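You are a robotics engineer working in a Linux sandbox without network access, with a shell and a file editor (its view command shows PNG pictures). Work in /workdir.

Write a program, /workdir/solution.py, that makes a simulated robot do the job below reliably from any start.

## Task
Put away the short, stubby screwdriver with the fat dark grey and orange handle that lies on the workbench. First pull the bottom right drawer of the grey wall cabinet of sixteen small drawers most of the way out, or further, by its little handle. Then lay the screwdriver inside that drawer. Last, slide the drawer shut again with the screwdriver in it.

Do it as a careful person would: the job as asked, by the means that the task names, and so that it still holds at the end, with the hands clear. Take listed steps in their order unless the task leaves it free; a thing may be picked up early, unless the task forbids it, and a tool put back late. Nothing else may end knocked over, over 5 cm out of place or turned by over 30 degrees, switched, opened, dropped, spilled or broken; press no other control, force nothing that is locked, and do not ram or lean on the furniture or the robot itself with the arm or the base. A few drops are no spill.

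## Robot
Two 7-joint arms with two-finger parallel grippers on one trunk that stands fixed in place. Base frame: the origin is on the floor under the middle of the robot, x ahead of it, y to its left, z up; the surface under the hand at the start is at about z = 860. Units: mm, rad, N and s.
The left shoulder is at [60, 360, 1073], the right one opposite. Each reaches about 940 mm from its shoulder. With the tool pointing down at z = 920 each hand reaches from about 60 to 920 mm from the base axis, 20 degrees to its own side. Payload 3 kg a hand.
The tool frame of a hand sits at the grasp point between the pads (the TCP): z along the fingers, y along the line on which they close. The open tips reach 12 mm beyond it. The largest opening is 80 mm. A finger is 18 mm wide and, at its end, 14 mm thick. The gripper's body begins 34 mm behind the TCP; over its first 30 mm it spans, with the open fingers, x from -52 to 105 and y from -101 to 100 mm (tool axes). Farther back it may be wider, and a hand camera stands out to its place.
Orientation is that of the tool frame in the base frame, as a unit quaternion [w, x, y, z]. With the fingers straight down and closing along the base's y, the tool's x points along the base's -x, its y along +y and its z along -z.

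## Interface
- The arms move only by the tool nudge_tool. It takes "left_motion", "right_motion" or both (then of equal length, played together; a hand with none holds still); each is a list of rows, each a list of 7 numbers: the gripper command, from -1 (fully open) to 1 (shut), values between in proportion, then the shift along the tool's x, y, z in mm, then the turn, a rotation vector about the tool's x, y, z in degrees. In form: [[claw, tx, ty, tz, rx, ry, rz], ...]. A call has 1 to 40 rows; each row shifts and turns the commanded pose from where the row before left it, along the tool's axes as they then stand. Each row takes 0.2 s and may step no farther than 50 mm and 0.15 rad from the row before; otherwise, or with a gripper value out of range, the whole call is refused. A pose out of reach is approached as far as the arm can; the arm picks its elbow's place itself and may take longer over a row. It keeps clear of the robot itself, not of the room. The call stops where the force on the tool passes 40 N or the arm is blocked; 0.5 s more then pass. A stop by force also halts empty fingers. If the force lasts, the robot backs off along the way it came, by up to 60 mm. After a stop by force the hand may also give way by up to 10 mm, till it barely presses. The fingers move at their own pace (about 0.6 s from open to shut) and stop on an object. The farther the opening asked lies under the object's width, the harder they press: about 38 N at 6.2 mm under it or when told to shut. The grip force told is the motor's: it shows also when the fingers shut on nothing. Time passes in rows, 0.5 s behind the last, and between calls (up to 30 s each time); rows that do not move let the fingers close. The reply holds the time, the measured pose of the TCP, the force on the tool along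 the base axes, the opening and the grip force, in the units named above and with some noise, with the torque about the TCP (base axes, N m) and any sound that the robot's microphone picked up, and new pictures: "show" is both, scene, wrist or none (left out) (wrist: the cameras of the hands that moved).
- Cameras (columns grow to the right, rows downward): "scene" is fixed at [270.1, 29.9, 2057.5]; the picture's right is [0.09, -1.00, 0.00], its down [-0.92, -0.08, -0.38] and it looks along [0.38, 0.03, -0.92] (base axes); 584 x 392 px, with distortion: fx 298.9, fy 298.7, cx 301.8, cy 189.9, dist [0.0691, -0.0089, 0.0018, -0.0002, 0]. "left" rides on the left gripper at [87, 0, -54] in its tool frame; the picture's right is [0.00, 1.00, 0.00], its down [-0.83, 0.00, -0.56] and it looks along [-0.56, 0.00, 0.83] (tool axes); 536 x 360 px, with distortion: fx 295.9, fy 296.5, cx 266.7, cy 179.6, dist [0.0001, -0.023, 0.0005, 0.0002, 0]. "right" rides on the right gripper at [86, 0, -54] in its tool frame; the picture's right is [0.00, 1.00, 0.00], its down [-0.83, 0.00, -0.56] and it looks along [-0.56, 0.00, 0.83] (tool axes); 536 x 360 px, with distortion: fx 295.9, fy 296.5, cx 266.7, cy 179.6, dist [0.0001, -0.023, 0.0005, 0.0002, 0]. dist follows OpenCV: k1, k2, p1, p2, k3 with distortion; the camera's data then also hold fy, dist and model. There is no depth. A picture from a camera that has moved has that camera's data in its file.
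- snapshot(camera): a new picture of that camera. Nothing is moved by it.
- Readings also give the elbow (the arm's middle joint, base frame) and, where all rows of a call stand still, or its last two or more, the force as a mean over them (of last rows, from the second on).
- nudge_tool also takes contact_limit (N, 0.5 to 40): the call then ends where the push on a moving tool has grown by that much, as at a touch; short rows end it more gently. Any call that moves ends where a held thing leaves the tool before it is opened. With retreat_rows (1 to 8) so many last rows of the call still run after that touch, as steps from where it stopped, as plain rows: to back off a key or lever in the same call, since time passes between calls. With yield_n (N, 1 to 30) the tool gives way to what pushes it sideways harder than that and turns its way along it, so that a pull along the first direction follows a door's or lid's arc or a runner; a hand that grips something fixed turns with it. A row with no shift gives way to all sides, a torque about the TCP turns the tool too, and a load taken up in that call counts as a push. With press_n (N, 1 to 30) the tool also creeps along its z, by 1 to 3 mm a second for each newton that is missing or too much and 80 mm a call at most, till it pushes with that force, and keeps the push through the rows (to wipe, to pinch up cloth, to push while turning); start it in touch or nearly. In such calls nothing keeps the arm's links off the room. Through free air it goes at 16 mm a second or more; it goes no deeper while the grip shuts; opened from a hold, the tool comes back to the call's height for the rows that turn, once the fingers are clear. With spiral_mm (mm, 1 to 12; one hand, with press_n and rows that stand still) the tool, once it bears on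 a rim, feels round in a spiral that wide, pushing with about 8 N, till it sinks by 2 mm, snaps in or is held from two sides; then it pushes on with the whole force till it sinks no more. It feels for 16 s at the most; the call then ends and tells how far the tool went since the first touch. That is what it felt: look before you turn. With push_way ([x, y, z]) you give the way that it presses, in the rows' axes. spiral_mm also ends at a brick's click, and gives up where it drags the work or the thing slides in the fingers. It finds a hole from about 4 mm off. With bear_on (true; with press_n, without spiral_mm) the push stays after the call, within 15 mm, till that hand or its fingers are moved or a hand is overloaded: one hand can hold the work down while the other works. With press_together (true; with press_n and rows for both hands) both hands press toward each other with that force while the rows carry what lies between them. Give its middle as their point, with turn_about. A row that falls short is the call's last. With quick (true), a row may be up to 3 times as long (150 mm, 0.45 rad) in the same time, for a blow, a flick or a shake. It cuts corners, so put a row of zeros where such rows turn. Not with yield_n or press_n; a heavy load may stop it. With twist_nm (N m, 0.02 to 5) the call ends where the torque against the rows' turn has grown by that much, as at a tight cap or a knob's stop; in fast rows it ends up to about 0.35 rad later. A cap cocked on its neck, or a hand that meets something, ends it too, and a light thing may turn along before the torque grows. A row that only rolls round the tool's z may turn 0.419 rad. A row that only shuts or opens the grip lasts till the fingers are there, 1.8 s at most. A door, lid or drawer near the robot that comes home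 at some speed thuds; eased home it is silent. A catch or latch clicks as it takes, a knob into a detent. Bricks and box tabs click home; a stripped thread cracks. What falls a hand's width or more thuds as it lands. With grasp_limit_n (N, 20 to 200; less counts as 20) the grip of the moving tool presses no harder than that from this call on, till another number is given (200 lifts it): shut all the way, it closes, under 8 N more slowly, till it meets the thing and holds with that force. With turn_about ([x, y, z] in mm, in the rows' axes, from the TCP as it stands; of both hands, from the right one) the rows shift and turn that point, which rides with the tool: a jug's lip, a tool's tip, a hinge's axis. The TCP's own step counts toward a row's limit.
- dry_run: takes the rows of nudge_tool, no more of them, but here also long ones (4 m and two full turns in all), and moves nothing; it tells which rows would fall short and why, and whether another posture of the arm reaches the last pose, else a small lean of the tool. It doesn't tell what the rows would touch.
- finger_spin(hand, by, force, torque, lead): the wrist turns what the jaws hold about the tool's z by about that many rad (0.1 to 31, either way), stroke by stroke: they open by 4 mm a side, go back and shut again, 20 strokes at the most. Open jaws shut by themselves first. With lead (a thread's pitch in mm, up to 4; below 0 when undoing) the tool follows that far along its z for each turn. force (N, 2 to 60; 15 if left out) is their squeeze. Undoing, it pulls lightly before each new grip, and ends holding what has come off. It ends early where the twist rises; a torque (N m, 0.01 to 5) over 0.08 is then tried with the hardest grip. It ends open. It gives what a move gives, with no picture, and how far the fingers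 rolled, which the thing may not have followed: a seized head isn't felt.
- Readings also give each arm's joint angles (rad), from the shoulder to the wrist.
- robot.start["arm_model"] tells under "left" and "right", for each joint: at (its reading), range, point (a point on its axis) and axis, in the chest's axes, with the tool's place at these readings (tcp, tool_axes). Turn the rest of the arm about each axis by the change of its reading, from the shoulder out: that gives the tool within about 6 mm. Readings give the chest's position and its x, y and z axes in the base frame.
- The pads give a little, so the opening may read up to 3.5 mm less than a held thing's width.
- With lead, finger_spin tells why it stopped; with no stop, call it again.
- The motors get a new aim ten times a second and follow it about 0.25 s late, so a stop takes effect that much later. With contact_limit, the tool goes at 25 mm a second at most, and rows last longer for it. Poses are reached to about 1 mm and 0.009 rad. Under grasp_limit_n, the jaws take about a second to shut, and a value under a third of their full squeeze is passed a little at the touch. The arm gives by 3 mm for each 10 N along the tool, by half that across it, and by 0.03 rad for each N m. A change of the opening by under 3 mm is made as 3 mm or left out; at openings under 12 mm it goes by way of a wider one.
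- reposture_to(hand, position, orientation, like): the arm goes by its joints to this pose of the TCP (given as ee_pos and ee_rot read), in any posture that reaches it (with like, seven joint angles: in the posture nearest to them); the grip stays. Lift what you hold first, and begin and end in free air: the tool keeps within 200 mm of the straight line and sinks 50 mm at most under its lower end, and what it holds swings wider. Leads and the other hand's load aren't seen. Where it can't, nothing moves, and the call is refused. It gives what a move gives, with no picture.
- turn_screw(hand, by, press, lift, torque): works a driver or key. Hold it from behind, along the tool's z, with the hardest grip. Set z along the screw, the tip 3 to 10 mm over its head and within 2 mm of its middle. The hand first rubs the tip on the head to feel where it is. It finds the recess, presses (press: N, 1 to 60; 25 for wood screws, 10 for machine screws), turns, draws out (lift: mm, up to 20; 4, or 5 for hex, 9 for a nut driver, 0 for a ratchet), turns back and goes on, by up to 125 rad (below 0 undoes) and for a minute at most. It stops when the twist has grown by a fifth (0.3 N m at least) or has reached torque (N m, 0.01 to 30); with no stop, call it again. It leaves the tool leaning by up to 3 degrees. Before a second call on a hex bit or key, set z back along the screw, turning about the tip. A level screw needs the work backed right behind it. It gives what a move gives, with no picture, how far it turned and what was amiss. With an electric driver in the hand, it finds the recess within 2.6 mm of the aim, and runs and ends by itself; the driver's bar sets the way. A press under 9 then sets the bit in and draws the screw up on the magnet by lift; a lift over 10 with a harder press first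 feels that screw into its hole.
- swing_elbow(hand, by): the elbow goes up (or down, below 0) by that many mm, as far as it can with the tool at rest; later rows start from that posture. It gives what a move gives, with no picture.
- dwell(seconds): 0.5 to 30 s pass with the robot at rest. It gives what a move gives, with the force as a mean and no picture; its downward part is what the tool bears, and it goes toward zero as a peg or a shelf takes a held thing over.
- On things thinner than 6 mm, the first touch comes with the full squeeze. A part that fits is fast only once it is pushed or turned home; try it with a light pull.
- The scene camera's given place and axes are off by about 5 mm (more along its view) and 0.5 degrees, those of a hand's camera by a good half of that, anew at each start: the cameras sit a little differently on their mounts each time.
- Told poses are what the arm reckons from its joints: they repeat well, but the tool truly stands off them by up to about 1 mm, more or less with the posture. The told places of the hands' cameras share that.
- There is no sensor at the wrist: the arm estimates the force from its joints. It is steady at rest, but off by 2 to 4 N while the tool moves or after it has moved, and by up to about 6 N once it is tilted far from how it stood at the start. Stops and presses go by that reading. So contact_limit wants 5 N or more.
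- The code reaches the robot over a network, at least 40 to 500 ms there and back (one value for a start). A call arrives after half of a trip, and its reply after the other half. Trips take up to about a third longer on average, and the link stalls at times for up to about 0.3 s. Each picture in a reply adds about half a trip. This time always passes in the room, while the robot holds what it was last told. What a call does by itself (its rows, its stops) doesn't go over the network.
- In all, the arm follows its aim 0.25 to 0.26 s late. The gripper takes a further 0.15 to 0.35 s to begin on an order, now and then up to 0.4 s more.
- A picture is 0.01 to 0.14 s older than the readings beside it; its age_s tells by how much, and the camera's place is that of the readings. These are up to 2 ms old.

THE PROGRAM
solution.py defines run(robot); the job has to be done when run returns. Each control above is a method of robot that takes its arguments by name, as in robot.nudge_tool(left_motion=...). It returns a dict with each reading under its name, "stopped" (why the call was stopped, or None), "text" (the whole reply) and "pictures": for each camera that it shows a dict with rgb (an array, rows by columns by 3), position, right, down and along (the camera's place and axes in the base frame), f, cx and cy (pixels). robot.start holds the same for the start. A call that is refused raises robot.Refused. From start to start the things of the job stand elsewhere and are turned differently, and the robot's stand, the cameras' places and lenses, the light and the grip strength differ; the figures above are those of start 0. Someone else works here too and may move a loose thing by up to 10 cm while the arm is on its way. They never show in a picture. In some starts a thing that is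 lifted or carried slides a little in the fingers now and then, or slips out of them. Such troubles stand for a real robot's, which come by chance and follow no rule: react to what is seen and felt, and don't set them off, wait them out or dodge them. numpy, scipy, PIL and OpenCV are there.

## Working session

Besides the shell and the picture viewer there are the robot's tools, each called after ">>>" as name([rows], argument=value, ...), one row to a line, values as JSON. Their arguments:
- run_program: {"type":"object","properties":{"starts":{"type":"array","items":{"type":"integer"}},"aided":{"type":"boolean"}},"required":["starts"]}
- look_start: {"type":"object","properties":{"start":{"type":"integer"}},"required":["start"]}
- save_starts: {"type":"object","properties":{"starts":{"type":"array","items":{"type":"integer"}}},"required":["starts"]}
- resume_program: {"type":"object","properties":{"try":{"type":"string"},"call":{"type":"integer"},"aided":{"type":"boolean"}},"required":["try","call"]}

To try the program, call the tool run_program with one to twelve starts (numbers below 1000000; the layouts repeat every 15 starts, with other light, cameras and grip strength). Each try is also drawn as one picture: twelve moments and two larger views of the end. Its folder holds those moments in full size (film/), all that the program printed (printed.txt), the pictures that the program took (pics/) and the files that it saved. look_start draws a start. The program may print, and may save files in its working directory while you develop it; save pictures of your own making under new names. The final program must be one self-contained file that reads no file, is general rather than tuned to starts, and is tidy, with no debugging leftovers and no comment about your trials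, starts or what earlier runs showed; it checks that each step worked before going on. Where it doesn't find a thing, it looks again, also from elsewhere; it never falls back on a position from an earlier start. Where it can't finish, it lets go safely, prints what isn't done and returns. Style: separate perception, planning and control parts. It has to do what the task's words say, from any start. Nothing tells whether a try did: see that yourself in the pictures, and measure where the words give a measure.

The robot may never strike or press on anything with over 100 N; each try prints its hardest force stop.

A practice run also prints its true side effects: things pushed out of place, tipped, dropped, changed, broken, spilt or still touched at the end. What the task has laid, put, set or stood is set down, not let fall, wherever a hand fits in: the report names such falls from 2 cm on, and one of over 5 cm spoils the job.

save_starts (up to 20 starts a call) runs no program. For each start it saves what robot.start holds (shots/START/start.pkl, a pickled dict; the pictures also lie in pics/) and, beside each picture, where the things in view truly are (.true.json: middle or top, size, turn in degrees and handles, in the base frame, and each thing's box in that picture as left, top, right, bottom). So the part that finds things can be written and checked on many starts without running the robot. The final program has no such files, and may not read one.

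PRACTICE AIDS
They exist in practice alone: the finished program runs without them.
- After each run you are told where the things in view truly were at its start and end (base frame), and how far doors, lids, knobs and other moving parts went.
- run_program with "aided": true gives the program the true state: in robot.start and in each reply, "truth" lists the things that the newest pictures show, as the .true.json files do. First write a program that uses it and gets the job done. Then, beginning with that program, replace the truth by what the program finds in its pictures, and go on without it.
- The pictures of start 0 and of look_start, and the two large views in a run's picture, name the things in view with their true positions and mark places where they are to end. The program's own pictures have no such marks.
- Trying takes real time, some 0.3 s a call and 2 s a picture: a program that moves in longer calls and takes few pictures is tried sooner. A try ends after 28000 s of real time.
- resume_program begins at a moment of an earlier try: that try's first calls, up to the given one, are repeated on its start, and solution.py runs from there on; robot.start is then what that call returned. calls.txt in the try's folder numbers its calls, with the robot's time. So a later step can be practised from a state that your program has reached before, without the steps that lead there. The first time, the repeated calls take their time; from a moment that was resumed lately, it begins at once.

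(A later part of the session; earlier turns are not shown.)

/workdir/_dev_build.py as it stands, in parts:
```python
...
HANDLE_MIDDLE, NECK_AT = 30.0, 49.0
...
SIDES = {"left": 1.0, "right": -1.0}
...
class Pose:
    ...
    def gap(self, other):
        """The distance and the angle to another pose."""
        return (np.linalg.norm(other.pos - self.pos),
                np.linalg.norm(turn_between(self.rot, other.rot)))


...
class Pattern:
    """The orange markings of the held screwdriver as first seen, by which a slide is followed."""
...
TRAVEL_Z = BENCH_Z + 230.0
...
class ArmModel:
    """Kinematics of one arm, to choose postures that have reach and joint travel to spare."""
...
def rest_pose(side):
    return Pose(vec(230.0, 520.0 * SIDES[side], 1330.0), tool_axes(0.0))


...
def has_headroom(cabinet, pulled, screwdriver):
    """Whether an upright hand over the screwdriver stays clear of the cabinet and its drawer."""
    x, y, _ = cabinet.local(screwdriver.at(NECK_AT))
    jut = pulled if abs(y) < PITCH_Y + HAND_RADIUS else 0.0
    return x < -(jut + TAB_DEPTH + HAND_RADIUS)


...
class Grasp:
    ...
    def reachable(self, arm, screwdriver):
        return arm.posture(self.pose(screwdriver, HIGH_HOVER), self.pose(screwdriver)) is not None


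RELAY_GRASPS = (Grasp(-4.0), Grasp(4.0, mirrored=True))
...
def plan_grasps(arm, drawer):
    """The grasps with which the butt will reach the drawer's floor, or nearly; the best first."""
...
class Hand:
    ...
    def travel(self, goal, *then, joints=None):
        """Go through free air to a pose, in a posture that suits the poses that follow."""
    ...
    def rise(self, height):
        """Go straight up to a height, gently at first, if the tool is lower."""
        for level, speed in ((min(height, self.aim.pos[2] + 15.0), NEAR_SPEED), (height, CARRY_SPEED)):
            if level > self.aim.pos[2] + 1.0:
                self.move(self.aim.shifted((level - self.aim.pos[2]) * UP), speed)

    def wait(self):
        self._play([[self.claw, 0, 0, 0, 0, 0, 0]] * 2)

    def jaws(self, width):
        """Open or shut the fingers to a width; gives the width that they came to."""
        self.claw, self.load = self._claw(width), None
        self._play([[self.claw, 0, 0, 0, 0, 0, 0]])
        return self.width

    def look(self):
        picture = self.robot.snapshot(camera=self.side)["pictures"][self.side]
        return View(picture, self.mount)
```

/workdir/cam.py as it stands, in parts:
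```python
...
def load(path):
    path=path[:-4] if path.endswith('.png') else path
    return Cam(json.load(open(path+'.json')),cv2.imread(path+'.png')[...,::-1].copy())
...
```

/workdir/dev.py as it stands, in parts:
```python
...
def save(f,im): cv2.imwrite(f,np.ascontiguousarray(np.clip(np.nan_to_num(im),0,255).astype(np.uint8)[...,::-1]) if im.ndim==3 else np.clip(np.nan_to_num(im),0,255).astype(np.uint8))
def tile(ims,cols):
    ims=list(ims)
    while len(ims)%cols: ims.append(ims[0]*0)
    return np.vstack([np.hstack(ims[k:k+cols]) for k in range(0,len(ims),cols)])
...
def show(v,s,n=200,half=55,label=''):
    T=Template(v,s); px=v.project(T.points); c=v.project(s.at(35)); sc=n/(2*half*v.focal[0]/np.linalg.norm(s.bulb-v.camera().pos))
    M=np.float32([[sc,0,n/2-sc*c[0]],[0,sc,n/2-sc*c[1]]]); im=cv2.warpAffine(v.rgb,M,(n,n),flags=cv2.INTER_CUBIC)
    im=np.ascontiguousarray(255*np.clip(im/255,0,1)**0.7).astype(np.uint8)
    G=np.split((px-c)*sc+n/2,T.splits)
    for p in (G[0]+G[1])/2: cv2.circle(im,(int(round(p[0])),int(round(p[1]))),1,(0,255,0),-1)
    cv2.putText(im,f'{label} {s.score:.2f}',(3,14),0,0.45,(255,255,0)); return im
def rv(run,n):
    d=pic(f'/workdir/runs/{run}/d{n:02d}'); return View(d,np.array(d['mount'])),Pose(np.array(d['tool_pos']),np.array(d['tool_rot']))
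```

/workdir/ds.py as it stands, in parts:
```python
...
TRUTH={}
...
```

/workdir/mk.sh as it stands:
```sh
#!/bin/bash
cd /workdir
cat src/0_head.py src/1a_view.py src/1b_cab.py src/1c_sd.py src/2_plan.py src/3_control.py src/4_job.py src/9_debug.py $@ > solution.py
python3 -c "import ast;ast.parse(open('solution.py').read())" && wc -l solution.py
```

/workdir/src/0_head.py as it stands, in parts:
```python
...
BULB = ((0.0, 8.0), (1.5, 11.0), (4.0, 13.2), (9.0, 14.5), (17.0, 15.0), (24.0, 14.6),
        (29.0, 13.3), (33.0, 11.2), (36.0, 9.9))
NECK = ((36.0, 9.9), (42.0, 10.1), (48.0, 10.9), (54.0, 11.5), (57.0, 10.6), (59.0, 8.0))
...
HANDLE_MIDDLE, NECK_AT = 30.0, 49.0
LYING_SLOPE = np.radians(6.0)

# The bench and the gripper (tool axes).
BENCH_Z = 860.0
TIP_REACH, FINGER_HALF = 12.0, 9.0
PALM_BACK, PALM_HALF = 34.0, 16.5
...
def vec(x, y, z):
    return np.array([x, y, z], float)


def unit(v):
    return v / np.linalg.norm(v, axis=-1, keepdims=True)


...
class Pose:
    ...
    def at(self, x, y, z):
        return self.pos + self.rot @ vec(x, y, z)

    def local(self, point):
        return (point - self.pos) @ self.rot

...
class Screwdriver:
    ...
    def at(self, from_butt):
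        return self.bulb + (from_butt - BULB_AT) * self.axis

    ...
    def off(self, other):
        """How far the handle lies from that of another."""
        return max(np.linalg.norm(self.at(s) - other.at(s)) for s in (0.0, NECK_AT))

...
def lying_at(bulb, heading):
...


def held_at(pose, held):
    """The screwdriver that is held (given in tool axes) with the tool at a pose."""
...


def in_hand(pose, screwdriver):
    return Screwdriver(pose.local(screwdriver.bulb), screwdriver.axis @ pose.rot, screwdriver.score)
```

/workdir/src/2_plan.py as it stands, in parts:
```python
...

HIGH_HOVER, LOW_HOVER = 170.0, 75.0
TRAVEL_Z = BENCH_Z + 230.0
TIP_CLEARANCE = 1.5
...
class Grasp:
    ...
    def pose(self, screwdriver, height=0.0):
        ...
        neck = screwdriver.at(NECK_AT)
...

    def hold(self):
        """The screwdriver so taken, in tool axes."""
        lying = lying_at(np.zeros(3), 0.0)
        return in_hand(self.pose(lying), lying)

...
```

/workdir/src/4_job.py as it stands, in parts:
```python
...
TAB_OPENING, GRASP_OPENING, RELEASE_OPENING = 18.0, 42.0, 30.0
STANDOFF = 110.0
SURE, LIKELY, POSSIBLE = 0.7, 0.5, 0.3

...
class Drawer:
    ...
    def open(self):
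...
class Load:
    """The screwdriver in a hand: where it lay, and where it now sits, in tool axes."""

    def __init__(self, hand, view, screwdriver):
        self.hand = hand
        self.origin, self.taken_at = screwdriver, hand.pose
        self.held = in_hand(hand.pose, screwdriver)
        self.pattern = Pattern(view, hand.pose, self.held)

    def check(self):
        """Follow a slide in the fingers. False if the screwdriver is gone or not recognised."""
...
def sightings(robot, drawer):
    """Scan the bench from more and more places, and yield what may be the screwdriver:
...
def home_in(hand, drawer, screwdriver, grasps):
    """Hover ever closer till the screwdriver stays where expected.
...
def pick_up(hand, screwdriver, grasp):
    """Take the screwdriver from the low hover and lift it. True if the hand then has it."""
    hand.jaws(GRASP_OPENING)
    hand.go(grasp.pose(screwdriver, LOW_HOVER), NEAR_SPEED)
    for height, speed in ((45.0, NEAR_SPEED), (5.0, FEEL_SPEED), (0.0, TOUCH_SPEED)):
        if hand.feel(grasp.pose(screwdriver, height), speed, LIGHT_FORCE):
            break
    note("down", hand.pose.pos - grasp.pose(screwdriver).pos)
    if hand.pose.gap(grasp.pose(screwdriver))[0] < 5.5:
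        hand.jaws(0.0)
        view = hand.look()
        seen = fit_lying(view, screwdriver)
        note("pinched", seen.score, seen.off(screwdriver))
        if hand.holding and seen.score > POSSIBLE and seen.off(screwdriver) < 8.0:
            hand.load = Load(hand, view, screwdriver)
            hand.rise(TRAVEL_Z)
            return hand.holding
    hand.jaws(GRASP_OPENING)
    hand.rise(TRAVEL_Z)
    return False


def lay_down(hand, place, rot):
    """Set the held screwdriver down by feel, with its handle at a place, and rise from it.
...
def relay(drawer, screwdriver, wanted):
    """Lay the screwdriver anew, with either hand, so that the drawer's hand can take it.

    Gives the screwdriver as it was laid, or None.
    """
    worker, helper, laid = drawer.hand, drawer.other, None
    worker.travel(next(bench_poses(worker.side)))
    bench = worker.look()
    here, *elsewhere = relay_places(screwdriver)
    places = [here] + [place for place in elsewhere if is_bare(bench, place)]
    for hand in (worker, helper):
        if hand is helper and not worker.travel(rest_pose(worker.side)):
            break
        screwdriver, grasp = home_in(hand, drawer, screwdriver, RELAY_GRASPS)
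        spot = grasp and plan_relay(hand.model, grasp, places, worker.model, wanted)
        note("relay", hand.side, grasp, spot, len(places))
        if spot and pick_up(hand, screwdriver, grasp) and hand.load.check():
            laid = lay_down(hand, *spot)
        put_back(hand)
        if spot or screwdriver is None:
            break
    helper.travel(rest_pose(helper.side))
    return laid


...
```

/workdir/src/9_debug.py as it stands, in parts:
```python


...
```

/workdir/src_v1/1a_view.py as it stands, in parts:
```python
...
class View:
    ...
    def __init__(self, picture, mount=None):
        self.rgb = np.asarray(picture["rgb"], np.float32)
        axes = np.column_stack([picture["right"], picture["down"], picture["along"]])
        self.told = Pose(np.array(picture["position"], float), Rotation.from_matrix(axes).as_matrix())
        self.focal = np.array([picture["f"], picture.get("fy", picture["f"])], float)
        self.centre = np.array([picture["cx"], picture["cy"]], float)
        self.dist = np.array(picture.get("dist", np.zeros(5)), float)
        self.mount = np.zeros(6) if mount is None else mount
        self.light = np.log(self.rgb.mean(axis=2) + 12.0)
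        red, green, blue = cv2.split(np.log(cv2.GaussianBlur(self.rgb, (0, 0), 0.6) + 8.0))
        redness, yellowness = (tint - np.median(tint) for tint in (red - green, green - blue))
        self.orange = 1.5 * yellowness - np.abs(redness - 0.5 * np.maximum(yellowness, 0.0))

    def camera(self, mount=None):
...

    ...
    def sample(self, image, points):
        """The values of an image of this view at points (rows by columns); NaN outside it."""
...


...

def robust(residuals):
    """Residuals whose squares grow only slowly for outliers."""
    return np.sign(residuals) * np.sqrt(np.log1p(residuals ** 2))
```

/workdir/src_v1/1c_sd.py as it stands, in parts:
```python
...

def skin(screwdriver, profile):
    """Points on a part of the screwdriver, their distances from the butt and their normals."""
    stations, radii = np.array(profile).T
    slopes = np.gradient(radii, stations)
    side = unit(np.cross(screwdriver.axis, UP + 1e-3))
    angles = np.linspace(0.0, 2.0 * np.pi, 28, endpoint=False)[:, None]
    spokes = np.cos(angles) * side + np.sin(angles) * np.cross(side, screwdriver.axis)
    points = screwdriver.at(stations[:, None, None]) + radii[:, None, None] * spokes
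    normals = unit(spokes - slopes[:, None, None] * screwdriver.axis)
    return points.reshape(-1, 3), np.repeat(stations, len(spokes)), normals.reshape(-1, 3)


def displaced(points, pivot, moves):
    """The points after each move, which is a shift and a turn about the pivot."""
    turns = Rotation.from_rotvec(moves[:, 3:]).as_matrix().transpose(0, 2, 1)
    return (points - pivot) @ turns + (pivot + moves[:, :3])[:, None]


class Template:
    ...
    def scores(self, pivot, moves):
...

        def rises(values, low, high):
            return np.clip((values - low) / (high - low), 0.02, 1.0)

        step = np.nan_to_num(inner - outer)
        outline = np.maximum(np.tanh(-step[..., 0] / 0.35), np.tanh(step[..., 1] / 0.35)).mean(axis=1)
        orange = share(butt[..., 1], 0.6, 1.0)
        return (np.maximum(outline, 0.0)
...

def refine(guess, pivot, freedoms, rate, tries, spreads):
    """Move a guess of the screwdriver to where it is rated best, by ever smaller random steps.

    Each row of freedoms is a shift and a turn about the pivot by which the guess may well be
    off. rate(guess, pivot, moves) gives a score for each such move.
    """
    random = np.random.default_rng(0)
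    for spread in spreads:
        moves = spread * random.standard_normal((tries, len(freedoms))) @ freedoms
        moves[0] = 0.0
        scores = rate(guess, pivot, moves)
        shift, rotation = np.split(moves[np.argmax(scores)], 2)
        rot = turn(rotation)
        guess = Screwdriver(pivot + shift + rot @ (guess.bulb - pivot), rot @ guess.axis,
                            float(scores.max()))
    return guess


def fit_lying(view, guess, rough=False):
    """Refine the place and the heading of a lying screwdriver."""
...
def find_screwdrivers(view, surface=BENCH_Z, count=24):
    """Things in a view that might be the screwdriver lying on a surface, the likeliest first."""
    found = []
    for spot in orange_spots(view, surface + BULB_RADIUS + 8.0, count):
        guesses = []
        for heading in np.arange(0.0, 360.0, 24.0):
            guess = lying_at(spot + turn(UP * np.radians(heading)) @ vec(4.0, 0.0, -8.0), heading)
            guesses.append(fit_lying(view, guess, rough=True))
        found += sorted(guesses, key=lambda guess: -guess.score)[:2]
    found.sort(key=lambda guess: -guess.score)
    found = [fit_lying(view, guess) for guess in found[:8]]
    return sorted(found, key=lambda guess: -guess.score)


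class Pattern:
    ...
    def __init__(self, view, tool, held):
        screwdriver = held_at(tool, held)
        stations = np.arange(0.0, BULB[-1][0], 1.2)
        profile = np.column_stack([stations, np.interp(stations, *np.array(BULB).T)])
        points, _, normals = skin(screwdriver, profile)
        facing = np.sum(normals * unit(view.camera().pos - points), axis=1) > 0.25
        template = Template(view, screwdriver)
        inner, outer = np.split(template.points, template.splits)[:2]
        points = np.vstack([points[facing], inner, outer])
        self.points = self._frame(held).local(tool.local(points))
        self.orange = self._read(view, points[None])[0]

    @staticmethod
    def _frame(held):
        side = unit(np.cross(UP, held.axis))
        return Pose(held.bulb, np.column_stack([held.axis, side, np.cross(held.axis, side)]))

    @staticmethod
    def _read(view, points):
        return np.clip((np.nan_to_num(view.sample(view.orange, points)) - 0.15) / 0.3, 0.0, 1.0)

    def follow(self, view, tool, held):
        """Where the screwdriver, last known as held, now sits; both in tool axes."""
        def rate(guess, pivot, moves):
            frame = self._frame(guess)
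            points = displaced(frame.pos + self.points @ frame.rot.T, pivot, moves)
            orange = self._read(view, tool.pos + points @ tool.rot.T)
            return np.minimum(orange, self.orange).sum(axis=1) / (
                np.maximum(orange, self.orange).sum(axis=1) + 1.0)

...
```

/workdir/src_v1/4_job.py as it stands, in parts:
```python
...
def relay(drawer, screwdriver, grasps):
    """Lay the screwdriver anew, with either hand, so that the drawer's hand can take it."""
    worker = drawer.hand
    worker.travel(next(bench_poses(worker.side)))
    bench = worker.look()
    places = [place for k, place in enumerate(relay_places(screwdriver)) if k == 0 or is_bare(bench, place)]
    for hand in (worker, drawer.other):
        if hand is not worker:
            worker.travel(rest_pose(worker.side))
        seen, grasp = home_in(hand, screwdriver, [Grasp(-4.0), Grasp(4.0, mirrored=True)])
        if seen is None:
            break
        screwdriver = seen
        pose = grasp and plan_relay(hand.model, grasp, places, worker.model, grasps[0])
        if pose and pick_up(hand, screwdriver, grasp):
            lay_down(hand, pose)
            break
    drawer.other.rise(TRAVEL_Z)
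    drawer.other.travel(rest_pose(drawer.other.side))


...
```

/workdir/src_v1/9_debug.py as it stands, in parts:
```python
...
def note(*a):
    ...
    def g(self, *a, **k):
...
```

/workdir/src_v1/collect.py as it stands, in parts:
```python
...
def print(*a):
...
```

View /workdir/o.png

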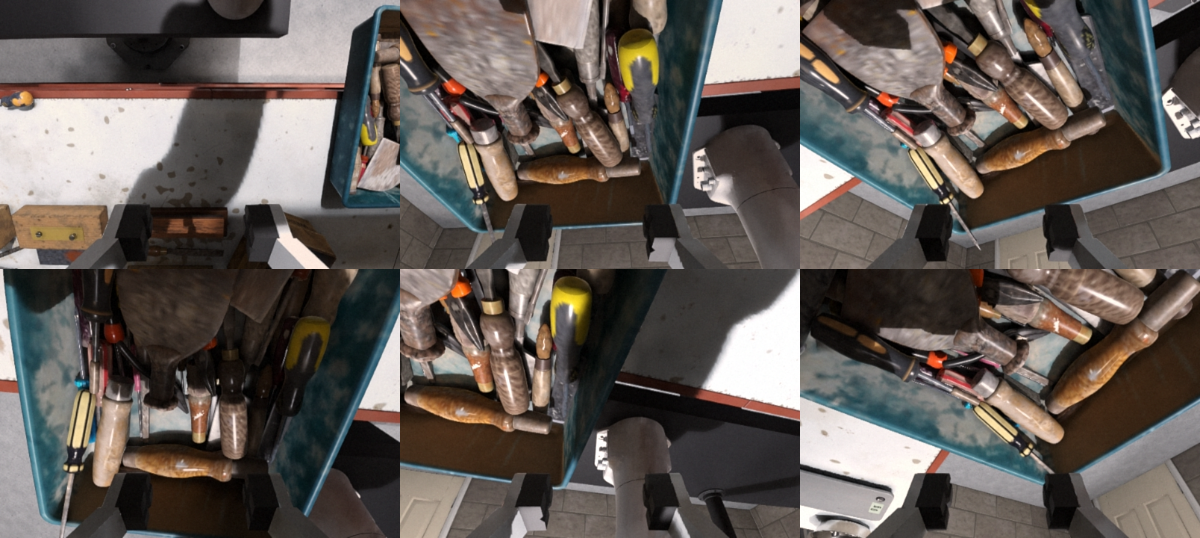

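```bash
cd /workdir && python3 - <<'E'
def edit(p,*pairs):
    s=open(p).read()
    for a,b in pairs:
        assert s.count(a)==1,(p,s.count(a),a)
        s=s.replace(a,b)
    open(p,'w').write(s)
edit('src/1a_view.py',
('''        redness, yellowness = (tint - np.median(tint) for tint in (red - green, green - blue))
''','''        redness, yellowness = (tint - np.median(tint) for tint in (red - green, green - blue))
        self.tints = np.dstack([redness, yellowness])
'''),
('''def robust(residuals):''','''def rises(values, low, high):
    """Ratings that go from nearly 0 at a low value up to 1 at a high one."""
    return np.clip((values - low) / (high - low), 0.02, 1.0)


def robust(residuals):'''))
edit('src/0_head.py',
('LYING_SLOPE = np.radians(6.0)\n','''LYING_SLOPE = np.radians(6.0)
# Its orange markings: a cap on the butt, and three round patches that are joined to it.
CAP_LENGTH = 6.0
PATCH_AT, PATCH_HALF_LENGTH, PATCH_HALF_ANGLE, PATCH_PERIOD = 18.5, 8.0, 38.0, 120.0
'''))
edit('src/1c_sd.py',
('''def skin(screwdriver, profile):''','''SPOKES = np.linspace(0.0, 360.0, 28, endpoint=False)


def skin(screwdriver, profile):'''),
('''    angles = np.linspace(0.0, 2.0 * np.pi, 28, endpoint=False)[:, None]
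''','''    angles = np.radians(SPOKES)[:, None]
'''),
('''def displaced(points, pivot, moves):''','''def facing_skin(view, screwdriver, length):
    """Close-set points on the handle, up to a distance from the butt, that face a camera;
    with their distances from the butt and their angles about the axis."""
    steps = np.arange(1.0, length, 1.5)
    profile = np.column_stack([steps, np.interp(steps, *np.array(BULB + NECK[1:]).T)])
    points, stations, normals = skin(screwdriver, profile)
    facing = np.sum(normals * unit(view.camera().pos - points), axis=1) > 0.35
    return points[facing], stations[facing], np.tile(SPOKES, len(steps))[facing]


def orange_share(view, points):
    """1 for the points that a view shows as orange, 0 for the others."""
    return np.clip((np.nan_to_num(view.sample(view.orange, points)) - 0.15) / 0.3, 0.0, 1.0)


def displaced(points, pivot, moves):'''),
('''        def rises(values, low, high):
            return np.clip((values - low) / (high - low), 0.02, 1.0)

''',''),
('''def refine(guess, pivot''','''def markings(stations, angles):
    """1 where the handle is orange and 0 where it is grey; a row for each roll about its axis."""
    rolls = np.arange(0.0, PATCH_PERIOD, 10.0)[:, None]
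    aside = ((angles - rolls) % PATCH_PERIOD - PATCH_PERIOD / 2) / PATCH_HALF_ANGLE
    patch = 3.5 - 3.0 * np.hypot((stations - PATCH_AT) / PATCH_HALF_LENGTH, aside)
    bridge = 0.6 * ((stations < PATCH_AT) & (np.abs(aside) < 0.6))
    cap = 0.5 + (CAP_LENGTH - stations) / 3.0
    return np.clip(np.maximum(np.maximum(patch, bridge), cap), 0.0, 1.0)


def likeness(view, screwdriver):
    """How well a view shows the handle's markings and hues close to a place; 1 at most."""
    def standard(rows):
        rows = rows - rows.mean(axis=1, keepdims=True)
        return rows / (np.linalg.norm(rows, axis=1, keepdims=True) + 1e-3)

    points, stations, angles = facing_skin(view, screwdriver, NECK[-1][0] - 2.0)
    bulb, neck = stations < BULB[-1][0] - 3.0, stations > PATCH_AT + PATCH_HALF_LENGTH + 2.0
    if not (bulb.any() and neck.any()):
        return 0.0
    moves = np.random.default_rng(0).standard_normal((150, 6)) * (1.5, 1.5, 0, 0, 0, 0.06)
    points = displaced(points, screwdriver.at(HANDLE_MIDDLE), moves)
    expected = markings(stations, angles)
    matches = standard(orange_share(view, points)[:, bulb]) @ standard(expected[:, bulb]).T
    move, roll = np.unravel_index(np.argmax(matches), matches.shape)
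    tints = np.nan_to_num(view.sample(view.tints, points[move][None]))[0]
    redness, yellowness = np.median(tints[expected[roll] >= 0.9 * expected[roll].max()], axis=0)
    grey_redness, grey_yellowness = np.median(tints[neck], axis=0)
    return float(rises(matches.max(), 0.5, 0.85)
                 * rises(redness / max(yellowness, 0.01), 0.1, 0.35)
                 * rises(-grey_yellowness, -0.1, 0.03)
                 * rises(-abs(grey_redness + 0.03), -0.25, -0.08))


def refine(guess, pivot'''),
('''    found = [fit_lying(view, guess) for guess in found[:8]]
''','''    found = [fit_lying(view, guess) for guess in found[:10]]
    for guess in found:
        guess.score *= likeness(view, guess)
'''),
('''        stations = np.arange(0.0, BULB[-1][0], 1.2)
        profile = np.column_stack([stations, np.interp(stations, *np.array(BULB).T)])
        points, _, normals = skin(screwdriver, profile)
        facing = np.sum(normals * unit(view.camera().pos - points), axis=1) > 0.25
''',''),
('np.vstack([points[facing], inner, outer])','np.vstack([facing_skin(view, screwdriver, BULB[-1][0])[0], inner, outer])'),
('self._read(view, points[None])[0]','orange_share(view, points[None])[0]'),
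('self._read(view, tool.pos','orange_share(view, tool.pos'),
('''    @staticmethod
    def _read(view, points):
        return np.clip((np.nan_to_num(view.sample(view.orange, points)) - 0.15) / 0.3, 0.0, 1.0)

''',''))
edit('src/2_plan.py',('HIGH_HOVER, LOW_HOVER = 170.0, 75.0\nTRAVEL_Z = BENCH_Z + 230.0','HIGH_HOVER, LOW_HOVER = 250.0, 75.0\nTRAVEL_Z = BENCH_Z + 265.0'))
edit('src/0_head.py',('''def in_hand(pose, screwdriver):
    return Screwdriver(pose.local(screwdriver.bulb), screwdriver.axis @ pose.rot, screwdriver.score)''','''def pinched(pose, screwdriver):
    """The screwdriver in tool axes, once the fingers have shut on it and so centred it."""
    flat = vec(1.0, 0.0, 1.0)
    return Screwdriver(pose.local(screwdriver.bulb) * flat, unit(screwdriver.axis @ pose.rot * flat))'''))
edit('src/2_plan.py',('return in_hand(self.pose(lying), lying)','return pinched(self.pose(lying), lying)'))
edit('src/4_job.py',
('SURE, LIKELY, POSSIBLE = 0.7, 0.5, 0.3','SURE, LIKELY, POSSIBLE = 0.6, 0.45, 0.25'),
('self.held = in_hand(hand.pose, screwdriver)','self.held = pinched(hand.pose, screwdriver)'),
('''        seen = fit_lying(view, screwdriver)
        note("pinched", seen.score, seen.off(screwdriver))
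        if hand.holding and seen.score > POSSIBLE and seen.off(screwdriver) < 8.0:
''','''        shown = likeness(view, held_at(hand.pose, pinched(hand.pose, screwdriver)))
        note("pinched", shown, hand.width)
        if hand.holding and shown > POSSIBLE:
'''))
E
cat > t32.py <<'E'
from dev import *
import re
rows=[]
for run in sorted(glob.glob('runs/011_*')+glob.glob('runs/012_*')):
    L=open(run+'/log.txt').read().split('\n'); r=run[5:]
    for i,l in enumerate(L):
        if '# sight' in l: n=[float(x) for x in re.findall(r'-?\d+\.?\d*',l)]; s=lying_at(vec(*n[:3]),n[3])
        if '# pinched' in l:
            v,tool=rv(r,int(L[i-1].split()[-1][1:])); G=held_at(tool,pinched(tool,s))
            rows.append([likeness(v,Screwdriver(G.at(17+d),G.axis)) for d in (-15,-10,-6,-3,0,3,6,10,15)]+[likeness(v,Screwdriver(G.at(17+60),-G.axis))])
print(len(rows)); print(np.percentile(rows,[0,10,50,90,100],axis=0))
E
python3 t32.py; python3 t21.py | cut -c1-120; OMP_NUM_THREADS=1 python3 ds.py ds2.pkl; python3 t27.py ds2.pkl
```

```text
25
[[0.   0.   0.   0.   0.   0.   0.   0.   0.   0.  ]
 [0.   0.01 0.3  0.7  0.72 0.63 0.43 0.01 0.   0.  ]
 [0.01 0.02 0.57 0.98 1.   1.   0.73 0.02 0.02 0.  ]
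 [0.02 0.02 0.83 1.   1.   1.   0.93 0.14 0.04 0.  ]
 [0.02 0.2  0.98 1.   1.   1.   1.   0.24 0.11 0.  ]]
22 0.94  0.7 -0.8   1| 0.94  0.3 -0.1   1| 0.95  0.4 -0.4   1| 0.92  0.0  0.8   3| 0.93  0.5 -0.3   1| 0.94  0.7 -0.7   
23 0.83  3.3 -2.0   1| 0.83  3.1 -2.0   3| 0.83  4.4 -2.7   3| 0.78 -0.1  1.1   2| 0.82  3.3 -2.2   3| 0.81  3.2 -1.6   
24 0.94 -1.2  0.6  -1| 0.93 -1.9  1.2  -0| 0.94 -1.2  0.5  -1| 0.94 -1.8  0.7  -2| 0.94 -1.4  0.6  -1| 0.94 -0.7  0.1  -
25 0.93  0.3 -0.3   1| 0.93  1.0 -0.5   2| 0.92  0.2 -0.1   1| 0.88  0.1  1.1   3| 0.93  0.8 -0.4   1| 0.93  0.3 -0.4   
26 0.93 -0.3  1.4  -0| 0.93 -0.9  1.5  -1| 0.93 -0.8  1.7  -0| 0.90 -1.2  2.1   2| 0.93 -1.2  1.9   1| 0.93 -0.7  1.9   
27 0.87  0.7  3.8  -6| 0.88 -0.1  4.2  -5| 0.88  0.7  2.8  -9| 0.84 -0.5  5.2  -2| 0.84 -0.1  4.5  -8| 0.87  0.9  2.2 -1
28 0.93  1.3 -0.9   1| 0.92  1.7 -1.1   1| 0.92  1.0 -0.6   1| 0.93  1.7 -1.1   0| 0.85  1.8 -1.2  -2| 0.93  1.3 -1.2   
29 0.93  1.4 -0.3   0| 0.94  2.4 -1.0   1| 0.94  2.6 -1.3   1| 0.94  2.5 -1.4  -0| 0.95  2.0 -0.9  -0| 0.92  2.4 -1.3   
30 0.90  1.6 -0.8  -0| 0.90  1.3 -1.0  -1| 0.89  1.5 -0.8  -1| 0.90  1.2 -0.8  -0| 0.85  1.3 -0.9  -2| 0.90  1.8 -1.2  -
31 0.89 -1.6  5.9   0| 0.91 -0.2  3.4  -3| 0.91 -0.1  3.1  -3| 0.92  0.8  2.6  -3| 0.90  0.4  4.1   0| 0.92 -0.0  3.0  -
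32 0.88  1.1 -0.6   0| 0.90  2.3 -1.3   3| 0.88  1.1 -0.4   1| 0.89  2.1 -0.7   4| 0.88  1.6 -0.5   2| 0.88  1.8 -0.8   
33 0.90  0.7  0.2   1| 0.91  1.3 -1.1  -1| 0.89  0.5  0.4   0| 0.91  0.8 -0.8  -1| 0.89  1.3 -0.7  -1| 0.89  0.4  0.4  -
20 0.93 -1.9  3.8  -4| 0.95 -1.7  3.4  -3| 0.94 -1.5  3.2  -4| 0.93 -2.3  4.1  -4| 0.95 -1.0  3.3  -2| 0.93 -1.9  3.5  -
21 0.93 -0.1  0.6  -0| 0.95  2.1 -1.0   1| 0.93  1.4 -0.2   0| 0.94  1.8 -0.6   1| 0.92  0.3  0.1  -1| 0.93  1.7 -0.5   
269
157 [0.   0.71 0.72 0.76 0.85] 252 [0.5  0.34 0.25 0.23 0.16]
```

View /workdir/o.png

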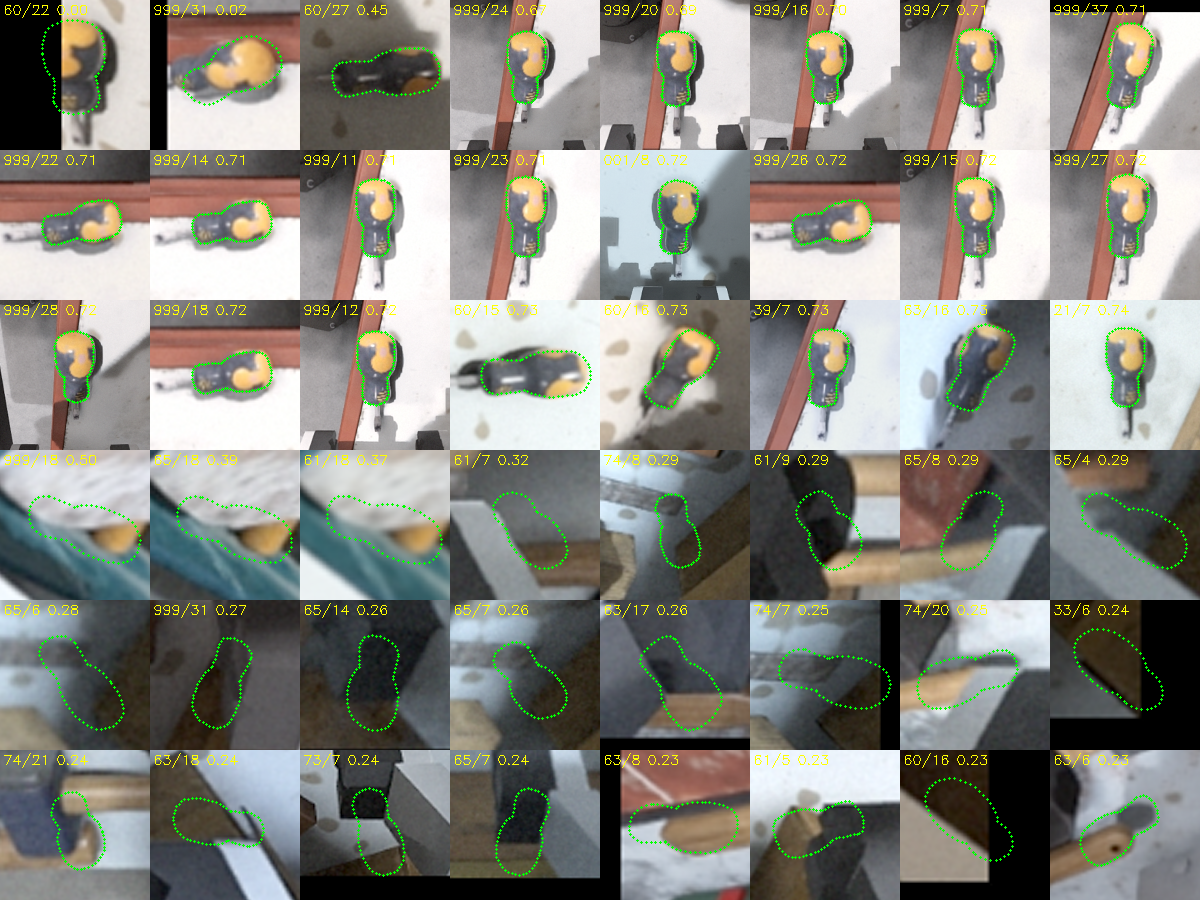

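```bash
cd /workdir && cat > t32.py <<'E'
from dev import *
import re
rows=[]
for run in sorted(glob.glob('runs/011_*')+glob.glob('runs/012_*')):
    L=open(run+'/log.txt').read().split('\n'); r=run[5:]
    for i,l in enumerate(L):
        if '# sight' in l: n=[float(x) for x in re.findall(r'-?\d+\.?\d*',l)]; s=lying_at(vec(*n[:3]),n[3])
        if '# pinched' in l:
            v,tool=rv(r,int(L[i-1].split()[-1][1:])); G=held_at(tool,pinched(tool,s)); G.score=likeness(v,G)
            rows.append((G.score,r,v,G,pinched(tool,s).bulb))
rows.sort(key=lambda a:a[0]); print([(round(a[0],2),a[1][9:],a[4]) for a in rows[:6]])
A=tile([show(v,G,200,45,r[9:]) for _,r,v,G,_ in rows[:6]],6)
B=tile([cv2.resize(np.dstack([np.clip(v.orange*300,0,255)]*3),(200,134)).astype(np.uint8) for _,r,v,G,_ in rows[:6]],6)
C=tile([cv2.resize(v.rgb,(200,134)).astype(np.uint8) for _,r,v,G,_ in rows[:6]],6)
save('o.png',np.vstack([A,B,C]))
E
python3 t32.py
```

```text
[(0.0, '99999', array([30.64,  0.  , -5.51])), (0.57, '99999', array([30.98,  0.  , -1.96])), (0.71, '50003', array([32.54, -0.  ,  3.65])), (0.74, '99999', array([30.88, -0.  ,  1.29])), (0.91, '62', array([32.69, -0.  ,  3.77])), (0.99, '67', array([32.24,  0.  ,  3.88]))]
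```

View /workdir/o.png

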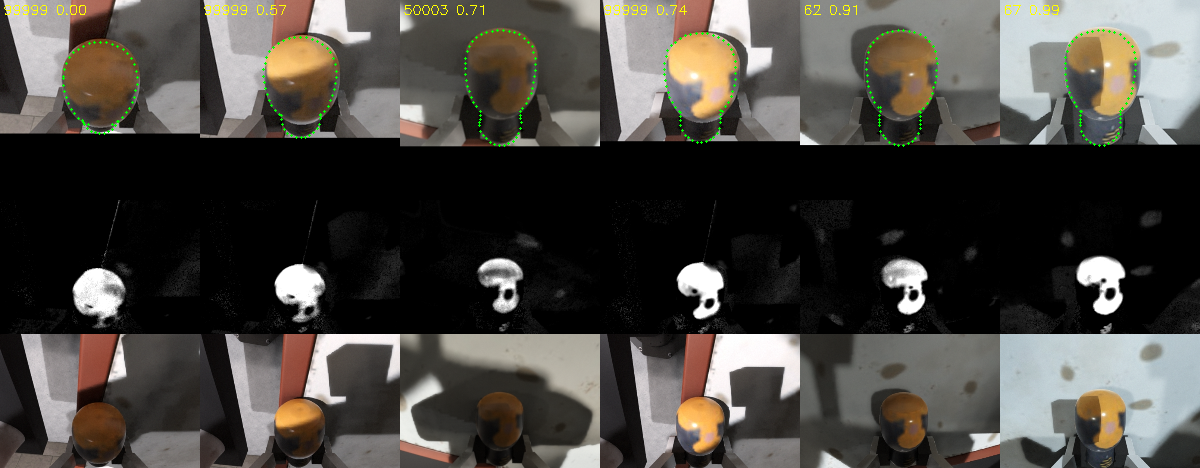

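```bash
cd /workdir && cat > ed.py <<'E'
def edit(p,*pairs):
    s=open(p).read()
    for a,b in pairs:
        assert s.count(a)==1,(p,s.count(a),a)
        s=s.replace(a,b)
    open(p,'w').write(s)
def between(p,a,b,new):
    s=open(p).read(); i=s.index(a); j=s.index(b,i) if b else len(s)
    open(p,'w').write(s[:i]+new+s[j:])
E
python3 - <<'E'
from ed import *
between('src/1c_sd.py','    points, stations, angles = facing_skin(view, screwdriver, NECK','def refine(','''    points, stations, angles = facing_skin(view, screwdriver, NECK_AT)
    bulb = stations < BULB[-1][0] - 3.0
    moves = np.random.default_rng(0).standard_normal((150, 6)) * (1.5, 1.5, 0, 0, 0, 0.06)
    points = displaced(points, screwdriver.at(HANDLE_MIDDLE), moves)
    seen, expected = orange_share(view, points), markings(stations, angles)
    matches = standard(seen[:, bulb]) @ standard(expected[:, bulb]).T
    move, roll = np.unravel_index(np.argmax(matches), matches.shape)
    orange, grey = expected[roll] > 0.9, (expected[roll] < 0.1) & (seen[move] < 0.5)
    if not (orange.any() and grey.any()):
        return 0.0
    tints = np.nan_to_num(view.sample(view.tints, points[move][None]))[0]
    redness, yellowness = np.median(tints[orange], axis=0)
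    grey_redness, grey_yellowness = np.median(tints[grey], axis=0)
    return float(rises(matches.max(), 0.5, 0.85)
                 * rises(redness / max(yellowness, 0.01), 0.1, 0.35)
                 * rises(-grey_yellowness, -0.1, 0.02)
                 * rises(-abs(grey_redness + 0.03), -0.25, -0.08))


''')
E
python3 t32.py; cat > t33.py <<'E'
from ds import *
R=pickle.load(open('ds.pkl','rb')); out=[]
for it,vis,F in R:
    v,_=rv(*it); G=[(b,a,s*likeness(v,Screwdriver(b,a)) if s>0.2 else 0) for b,a,s in F]
    out.append((it,vis,sorted(G,key=lambda g:-g[2])))
pickle.dump(out,open('ds3.pkl','wb'))
E
python3 t33.py; python3 t27.py ds3.pkl
```

```text
[(0.0, '99999', array([30.64,  0.  , -5.51])), (0.86, '99999', array([30.98,  0.  , -1.96])), (0.95, '50003', array([32.54, -0.  ,  3.65])), (0.98, '99999', array([30.88, -0.  ,  1.29])), (0.99, '67', array([32.24,  0.  ,  3.88])), (0.99, '70', array([32.49,  0.  ,  4.08]))]
157 [0.   0.71 0.72 0.76 0.86] 252 [0.51 0.39 0.26 0.22 0.16]
```

```bash
cd /workdir && python3 - <<'E'
from ed import *
edit('src/4_job.py',
('''    if hand.pose.gap(grasp.pose(screwdriver))[0] < 5.5:
        hand.jaws(0.0)
        view = hand.look()
        shown = likeness(view, held_at(hand.pose, pinched(hand.pose, screwdriver)))
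        note("pinched", shown, hand.width)
        if hand.holding and shown > POSSIBLE:
            hand.load = Load(hand, view, screwdriver)
            hand.rise(TRAVEL_Z)
            return hand.holding
''','''    low_enough = hand.pose.gap(grasp.pose(screwdriver))[0] < 5.5
    if low_enough and NECK_WIDTHS[0] < hand.jaws(0.0) < NECK_WIDTHS[1]:
        hand.load = Load(hand, screwdriver)
        hand.rise(TRAVEL_Z)
        return hand.holding
'''),
('def __init__(self, hand, view, screwdriver):','def __init__(self, hand, screwdriver):'),
('Pattern(view, hand.pose, self.held)','Pattern(hand.look(), hand.pose, self.held)'),
(' and pick_up(hand, screwdriver, grasp) and hand.load.check():',' and pick_up(hand, screwdriver, grasp):'),
('STANDOFF = 110.0\n','NECK_WIDTHS = (18.0, 25.0)\nSTANDOFF = 110.0\n'),
('SURE, LIKELY, POSSIBLE = 0.6, 0.45, 0.25','SURE, LIKELY, POSSIBLE = 0.6, 0.45, 0.3'))
E
cat > t34.py <<'E'
from ds import *
# share of moved places (within 100 mm, any small turn) that the drawer's hand reaches directly
def job(s):
    st=pickle.load(open(f'shots/{s}/start.pkl','rb'))
    d=json.load(open(glob.glob(f'shots/{s}/pics/*scene*.true.json')[0])); d=d if isinstance(d,list) else d['things']
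    h=np.array([t['handles'] for t in d if t.get('handles')][0][0]); cab=Pose(h+vec(9.5,0,-5.8),np.eye(3))
    arm=sorted([ArmModel(st,k) for k in SIDES],key=lambda a:np.linalg.norm(a.shoulder-cab.pos))[0]
    G=plan_grasps(arm,Pose(cab.at(-125,0,0),cab.rot)); T=TRUTH[s]; out=[]
    for dx,dy in [(0,0)]+[(95*np.cos(a),95*np.sin(a)) for a in np.arange(8)*np.pi/4]:
        t=lying_at(T.bulb+vec(dx,dy,0),T.heading); g=next((g for g in G if g.reachable(arm,t)),None)
        out.append('--' if g is None else f'{g.tilt:.0f}'+('' if has_headroom(cab,125,t) else '!'))
    return f'{s:2d} {"L" if arm.shoulder[1]>0 else "R"} '+' '.join(o.rjust(4) for o in out)
if __name__=='__main__':
    with Pool() as p: print('\n'.join(p.map(job,range(15))))
E
OMP_NUM_THREADS=1 python3 t34.py
```

```text
 0 R   -8   -8   --   -4   -8   -8   -8   -8   -8
 1 L  -12  -12  -12  -12    2    2  -12  -12  -12
 2 L   -8   -8   -8   -8   -8   -8   -8   -8   -8
 3 L  -12  -12  -12  -12  -22  -22  -12  -12  -12
 4 L  -12  -12  -12  -12  -22   --  -22  -12  -12
 5 L   -8   -8   -8   -8   -8   -8   -8   -8   -8
 6 R  -12  -12  -12  -12  -12  -12  -12  -12  -12
 7 L   -8   -8   -8   -8   -8   -8   -8   -8   -8
 8 L   -8   -8   -8   -8   -8   -8   -8   -8   -8
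 9 L  -12  -12  -12  -12  -12  -12  -12  -12  -12
10 L   -8   -8   -8   -8   -8   -8   -8   -8   -8
11 L   -8   -8   -8   -8  -12   -8   -8   -8   -8
12 R  -12  -12  -12  -12  -12  -12  -12  -12  -12
13 R   -8   -8   -8   -8   -8   -8   -8   -8   -8
14 R   -8   -8   -8   -8   -8   -8   -8   -8   -8
```

```bash
cd /workdir && cat > src/8_fault.py <<'E'

_real_run = run
def _drop(hand):
    load = hand.load; hand.jaws(45.0); hand.wait(); hand.jaws(0.0); hand.load = load; note("no DROPPED", hand.pose.pos)
def run(robot):
    g = globals()
    t = [t for t in robot.start["truth"] if t["name"] == "stubby screwdriver"][0]
    key = min(CASES, key=lambda k: abs(k[0] - t["centre"][0]) + abs(k[1] - t["centre"][1])); kind, arg = CASES[key]
    count = [0]
    if kind in ("drop", "blind"):
        check = Load.check
        def patched(self):
            count[0] += 1
            if count[0] == arg:
                if kind == "blind": note("no BLIND"); return False
                _drop(self.hand)
            return check(self)
        Load.check = patched
    if kind == "low":
        init = Load.__init__
        def patched(self, hand, s):
            init(self, hand, s); count[0] += 1
            if count[0] == 1: hand.rise(hand.pose.pos[2] + arg); _drop(hand)
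        Load.__init__ = patched
    if kind == "move":
        real = g["stow"]
        def patched(robot, drawer):
            side, mirrored, dx, dy, heading = arg
            hand = drawer.hand if drawer.hand.side == side else drawer.other
            s = next(sightings(robot, drawer)); drawer.hand.travel(rest_pose(drawer.hand.side))
            s, grasp = home_in(hand, drawer, s, [RELAY_GRASPS[mirrored]])
            pick_up(hand, s, grasp)
            note("no MOVED", lay_down(hand, s.at(30) * (1, 1, 0) + vec(dx, dy, BENCH_Z), grasp.pose(lying_at(s.bulb, heading)).rot))
            hand.travel(rest_pose(hand.side))
            real(robot, drawer)
        g["stow"] = patched
    _real_run(robot)
CASES = {(448, 187): ("move", ("left", 0, 10, 150, -21)), (362, 342): ("move", ("left", 1, -70, -20, 10)), (370, 133): ("drop", 1),
         (349, 60): ("drop", 2), (301, -13): ("low", 50.0), (337, 149): ("blind", 2)}
E
./mk.sh src/8_fault.py
```

```text
1461 solution.py
```

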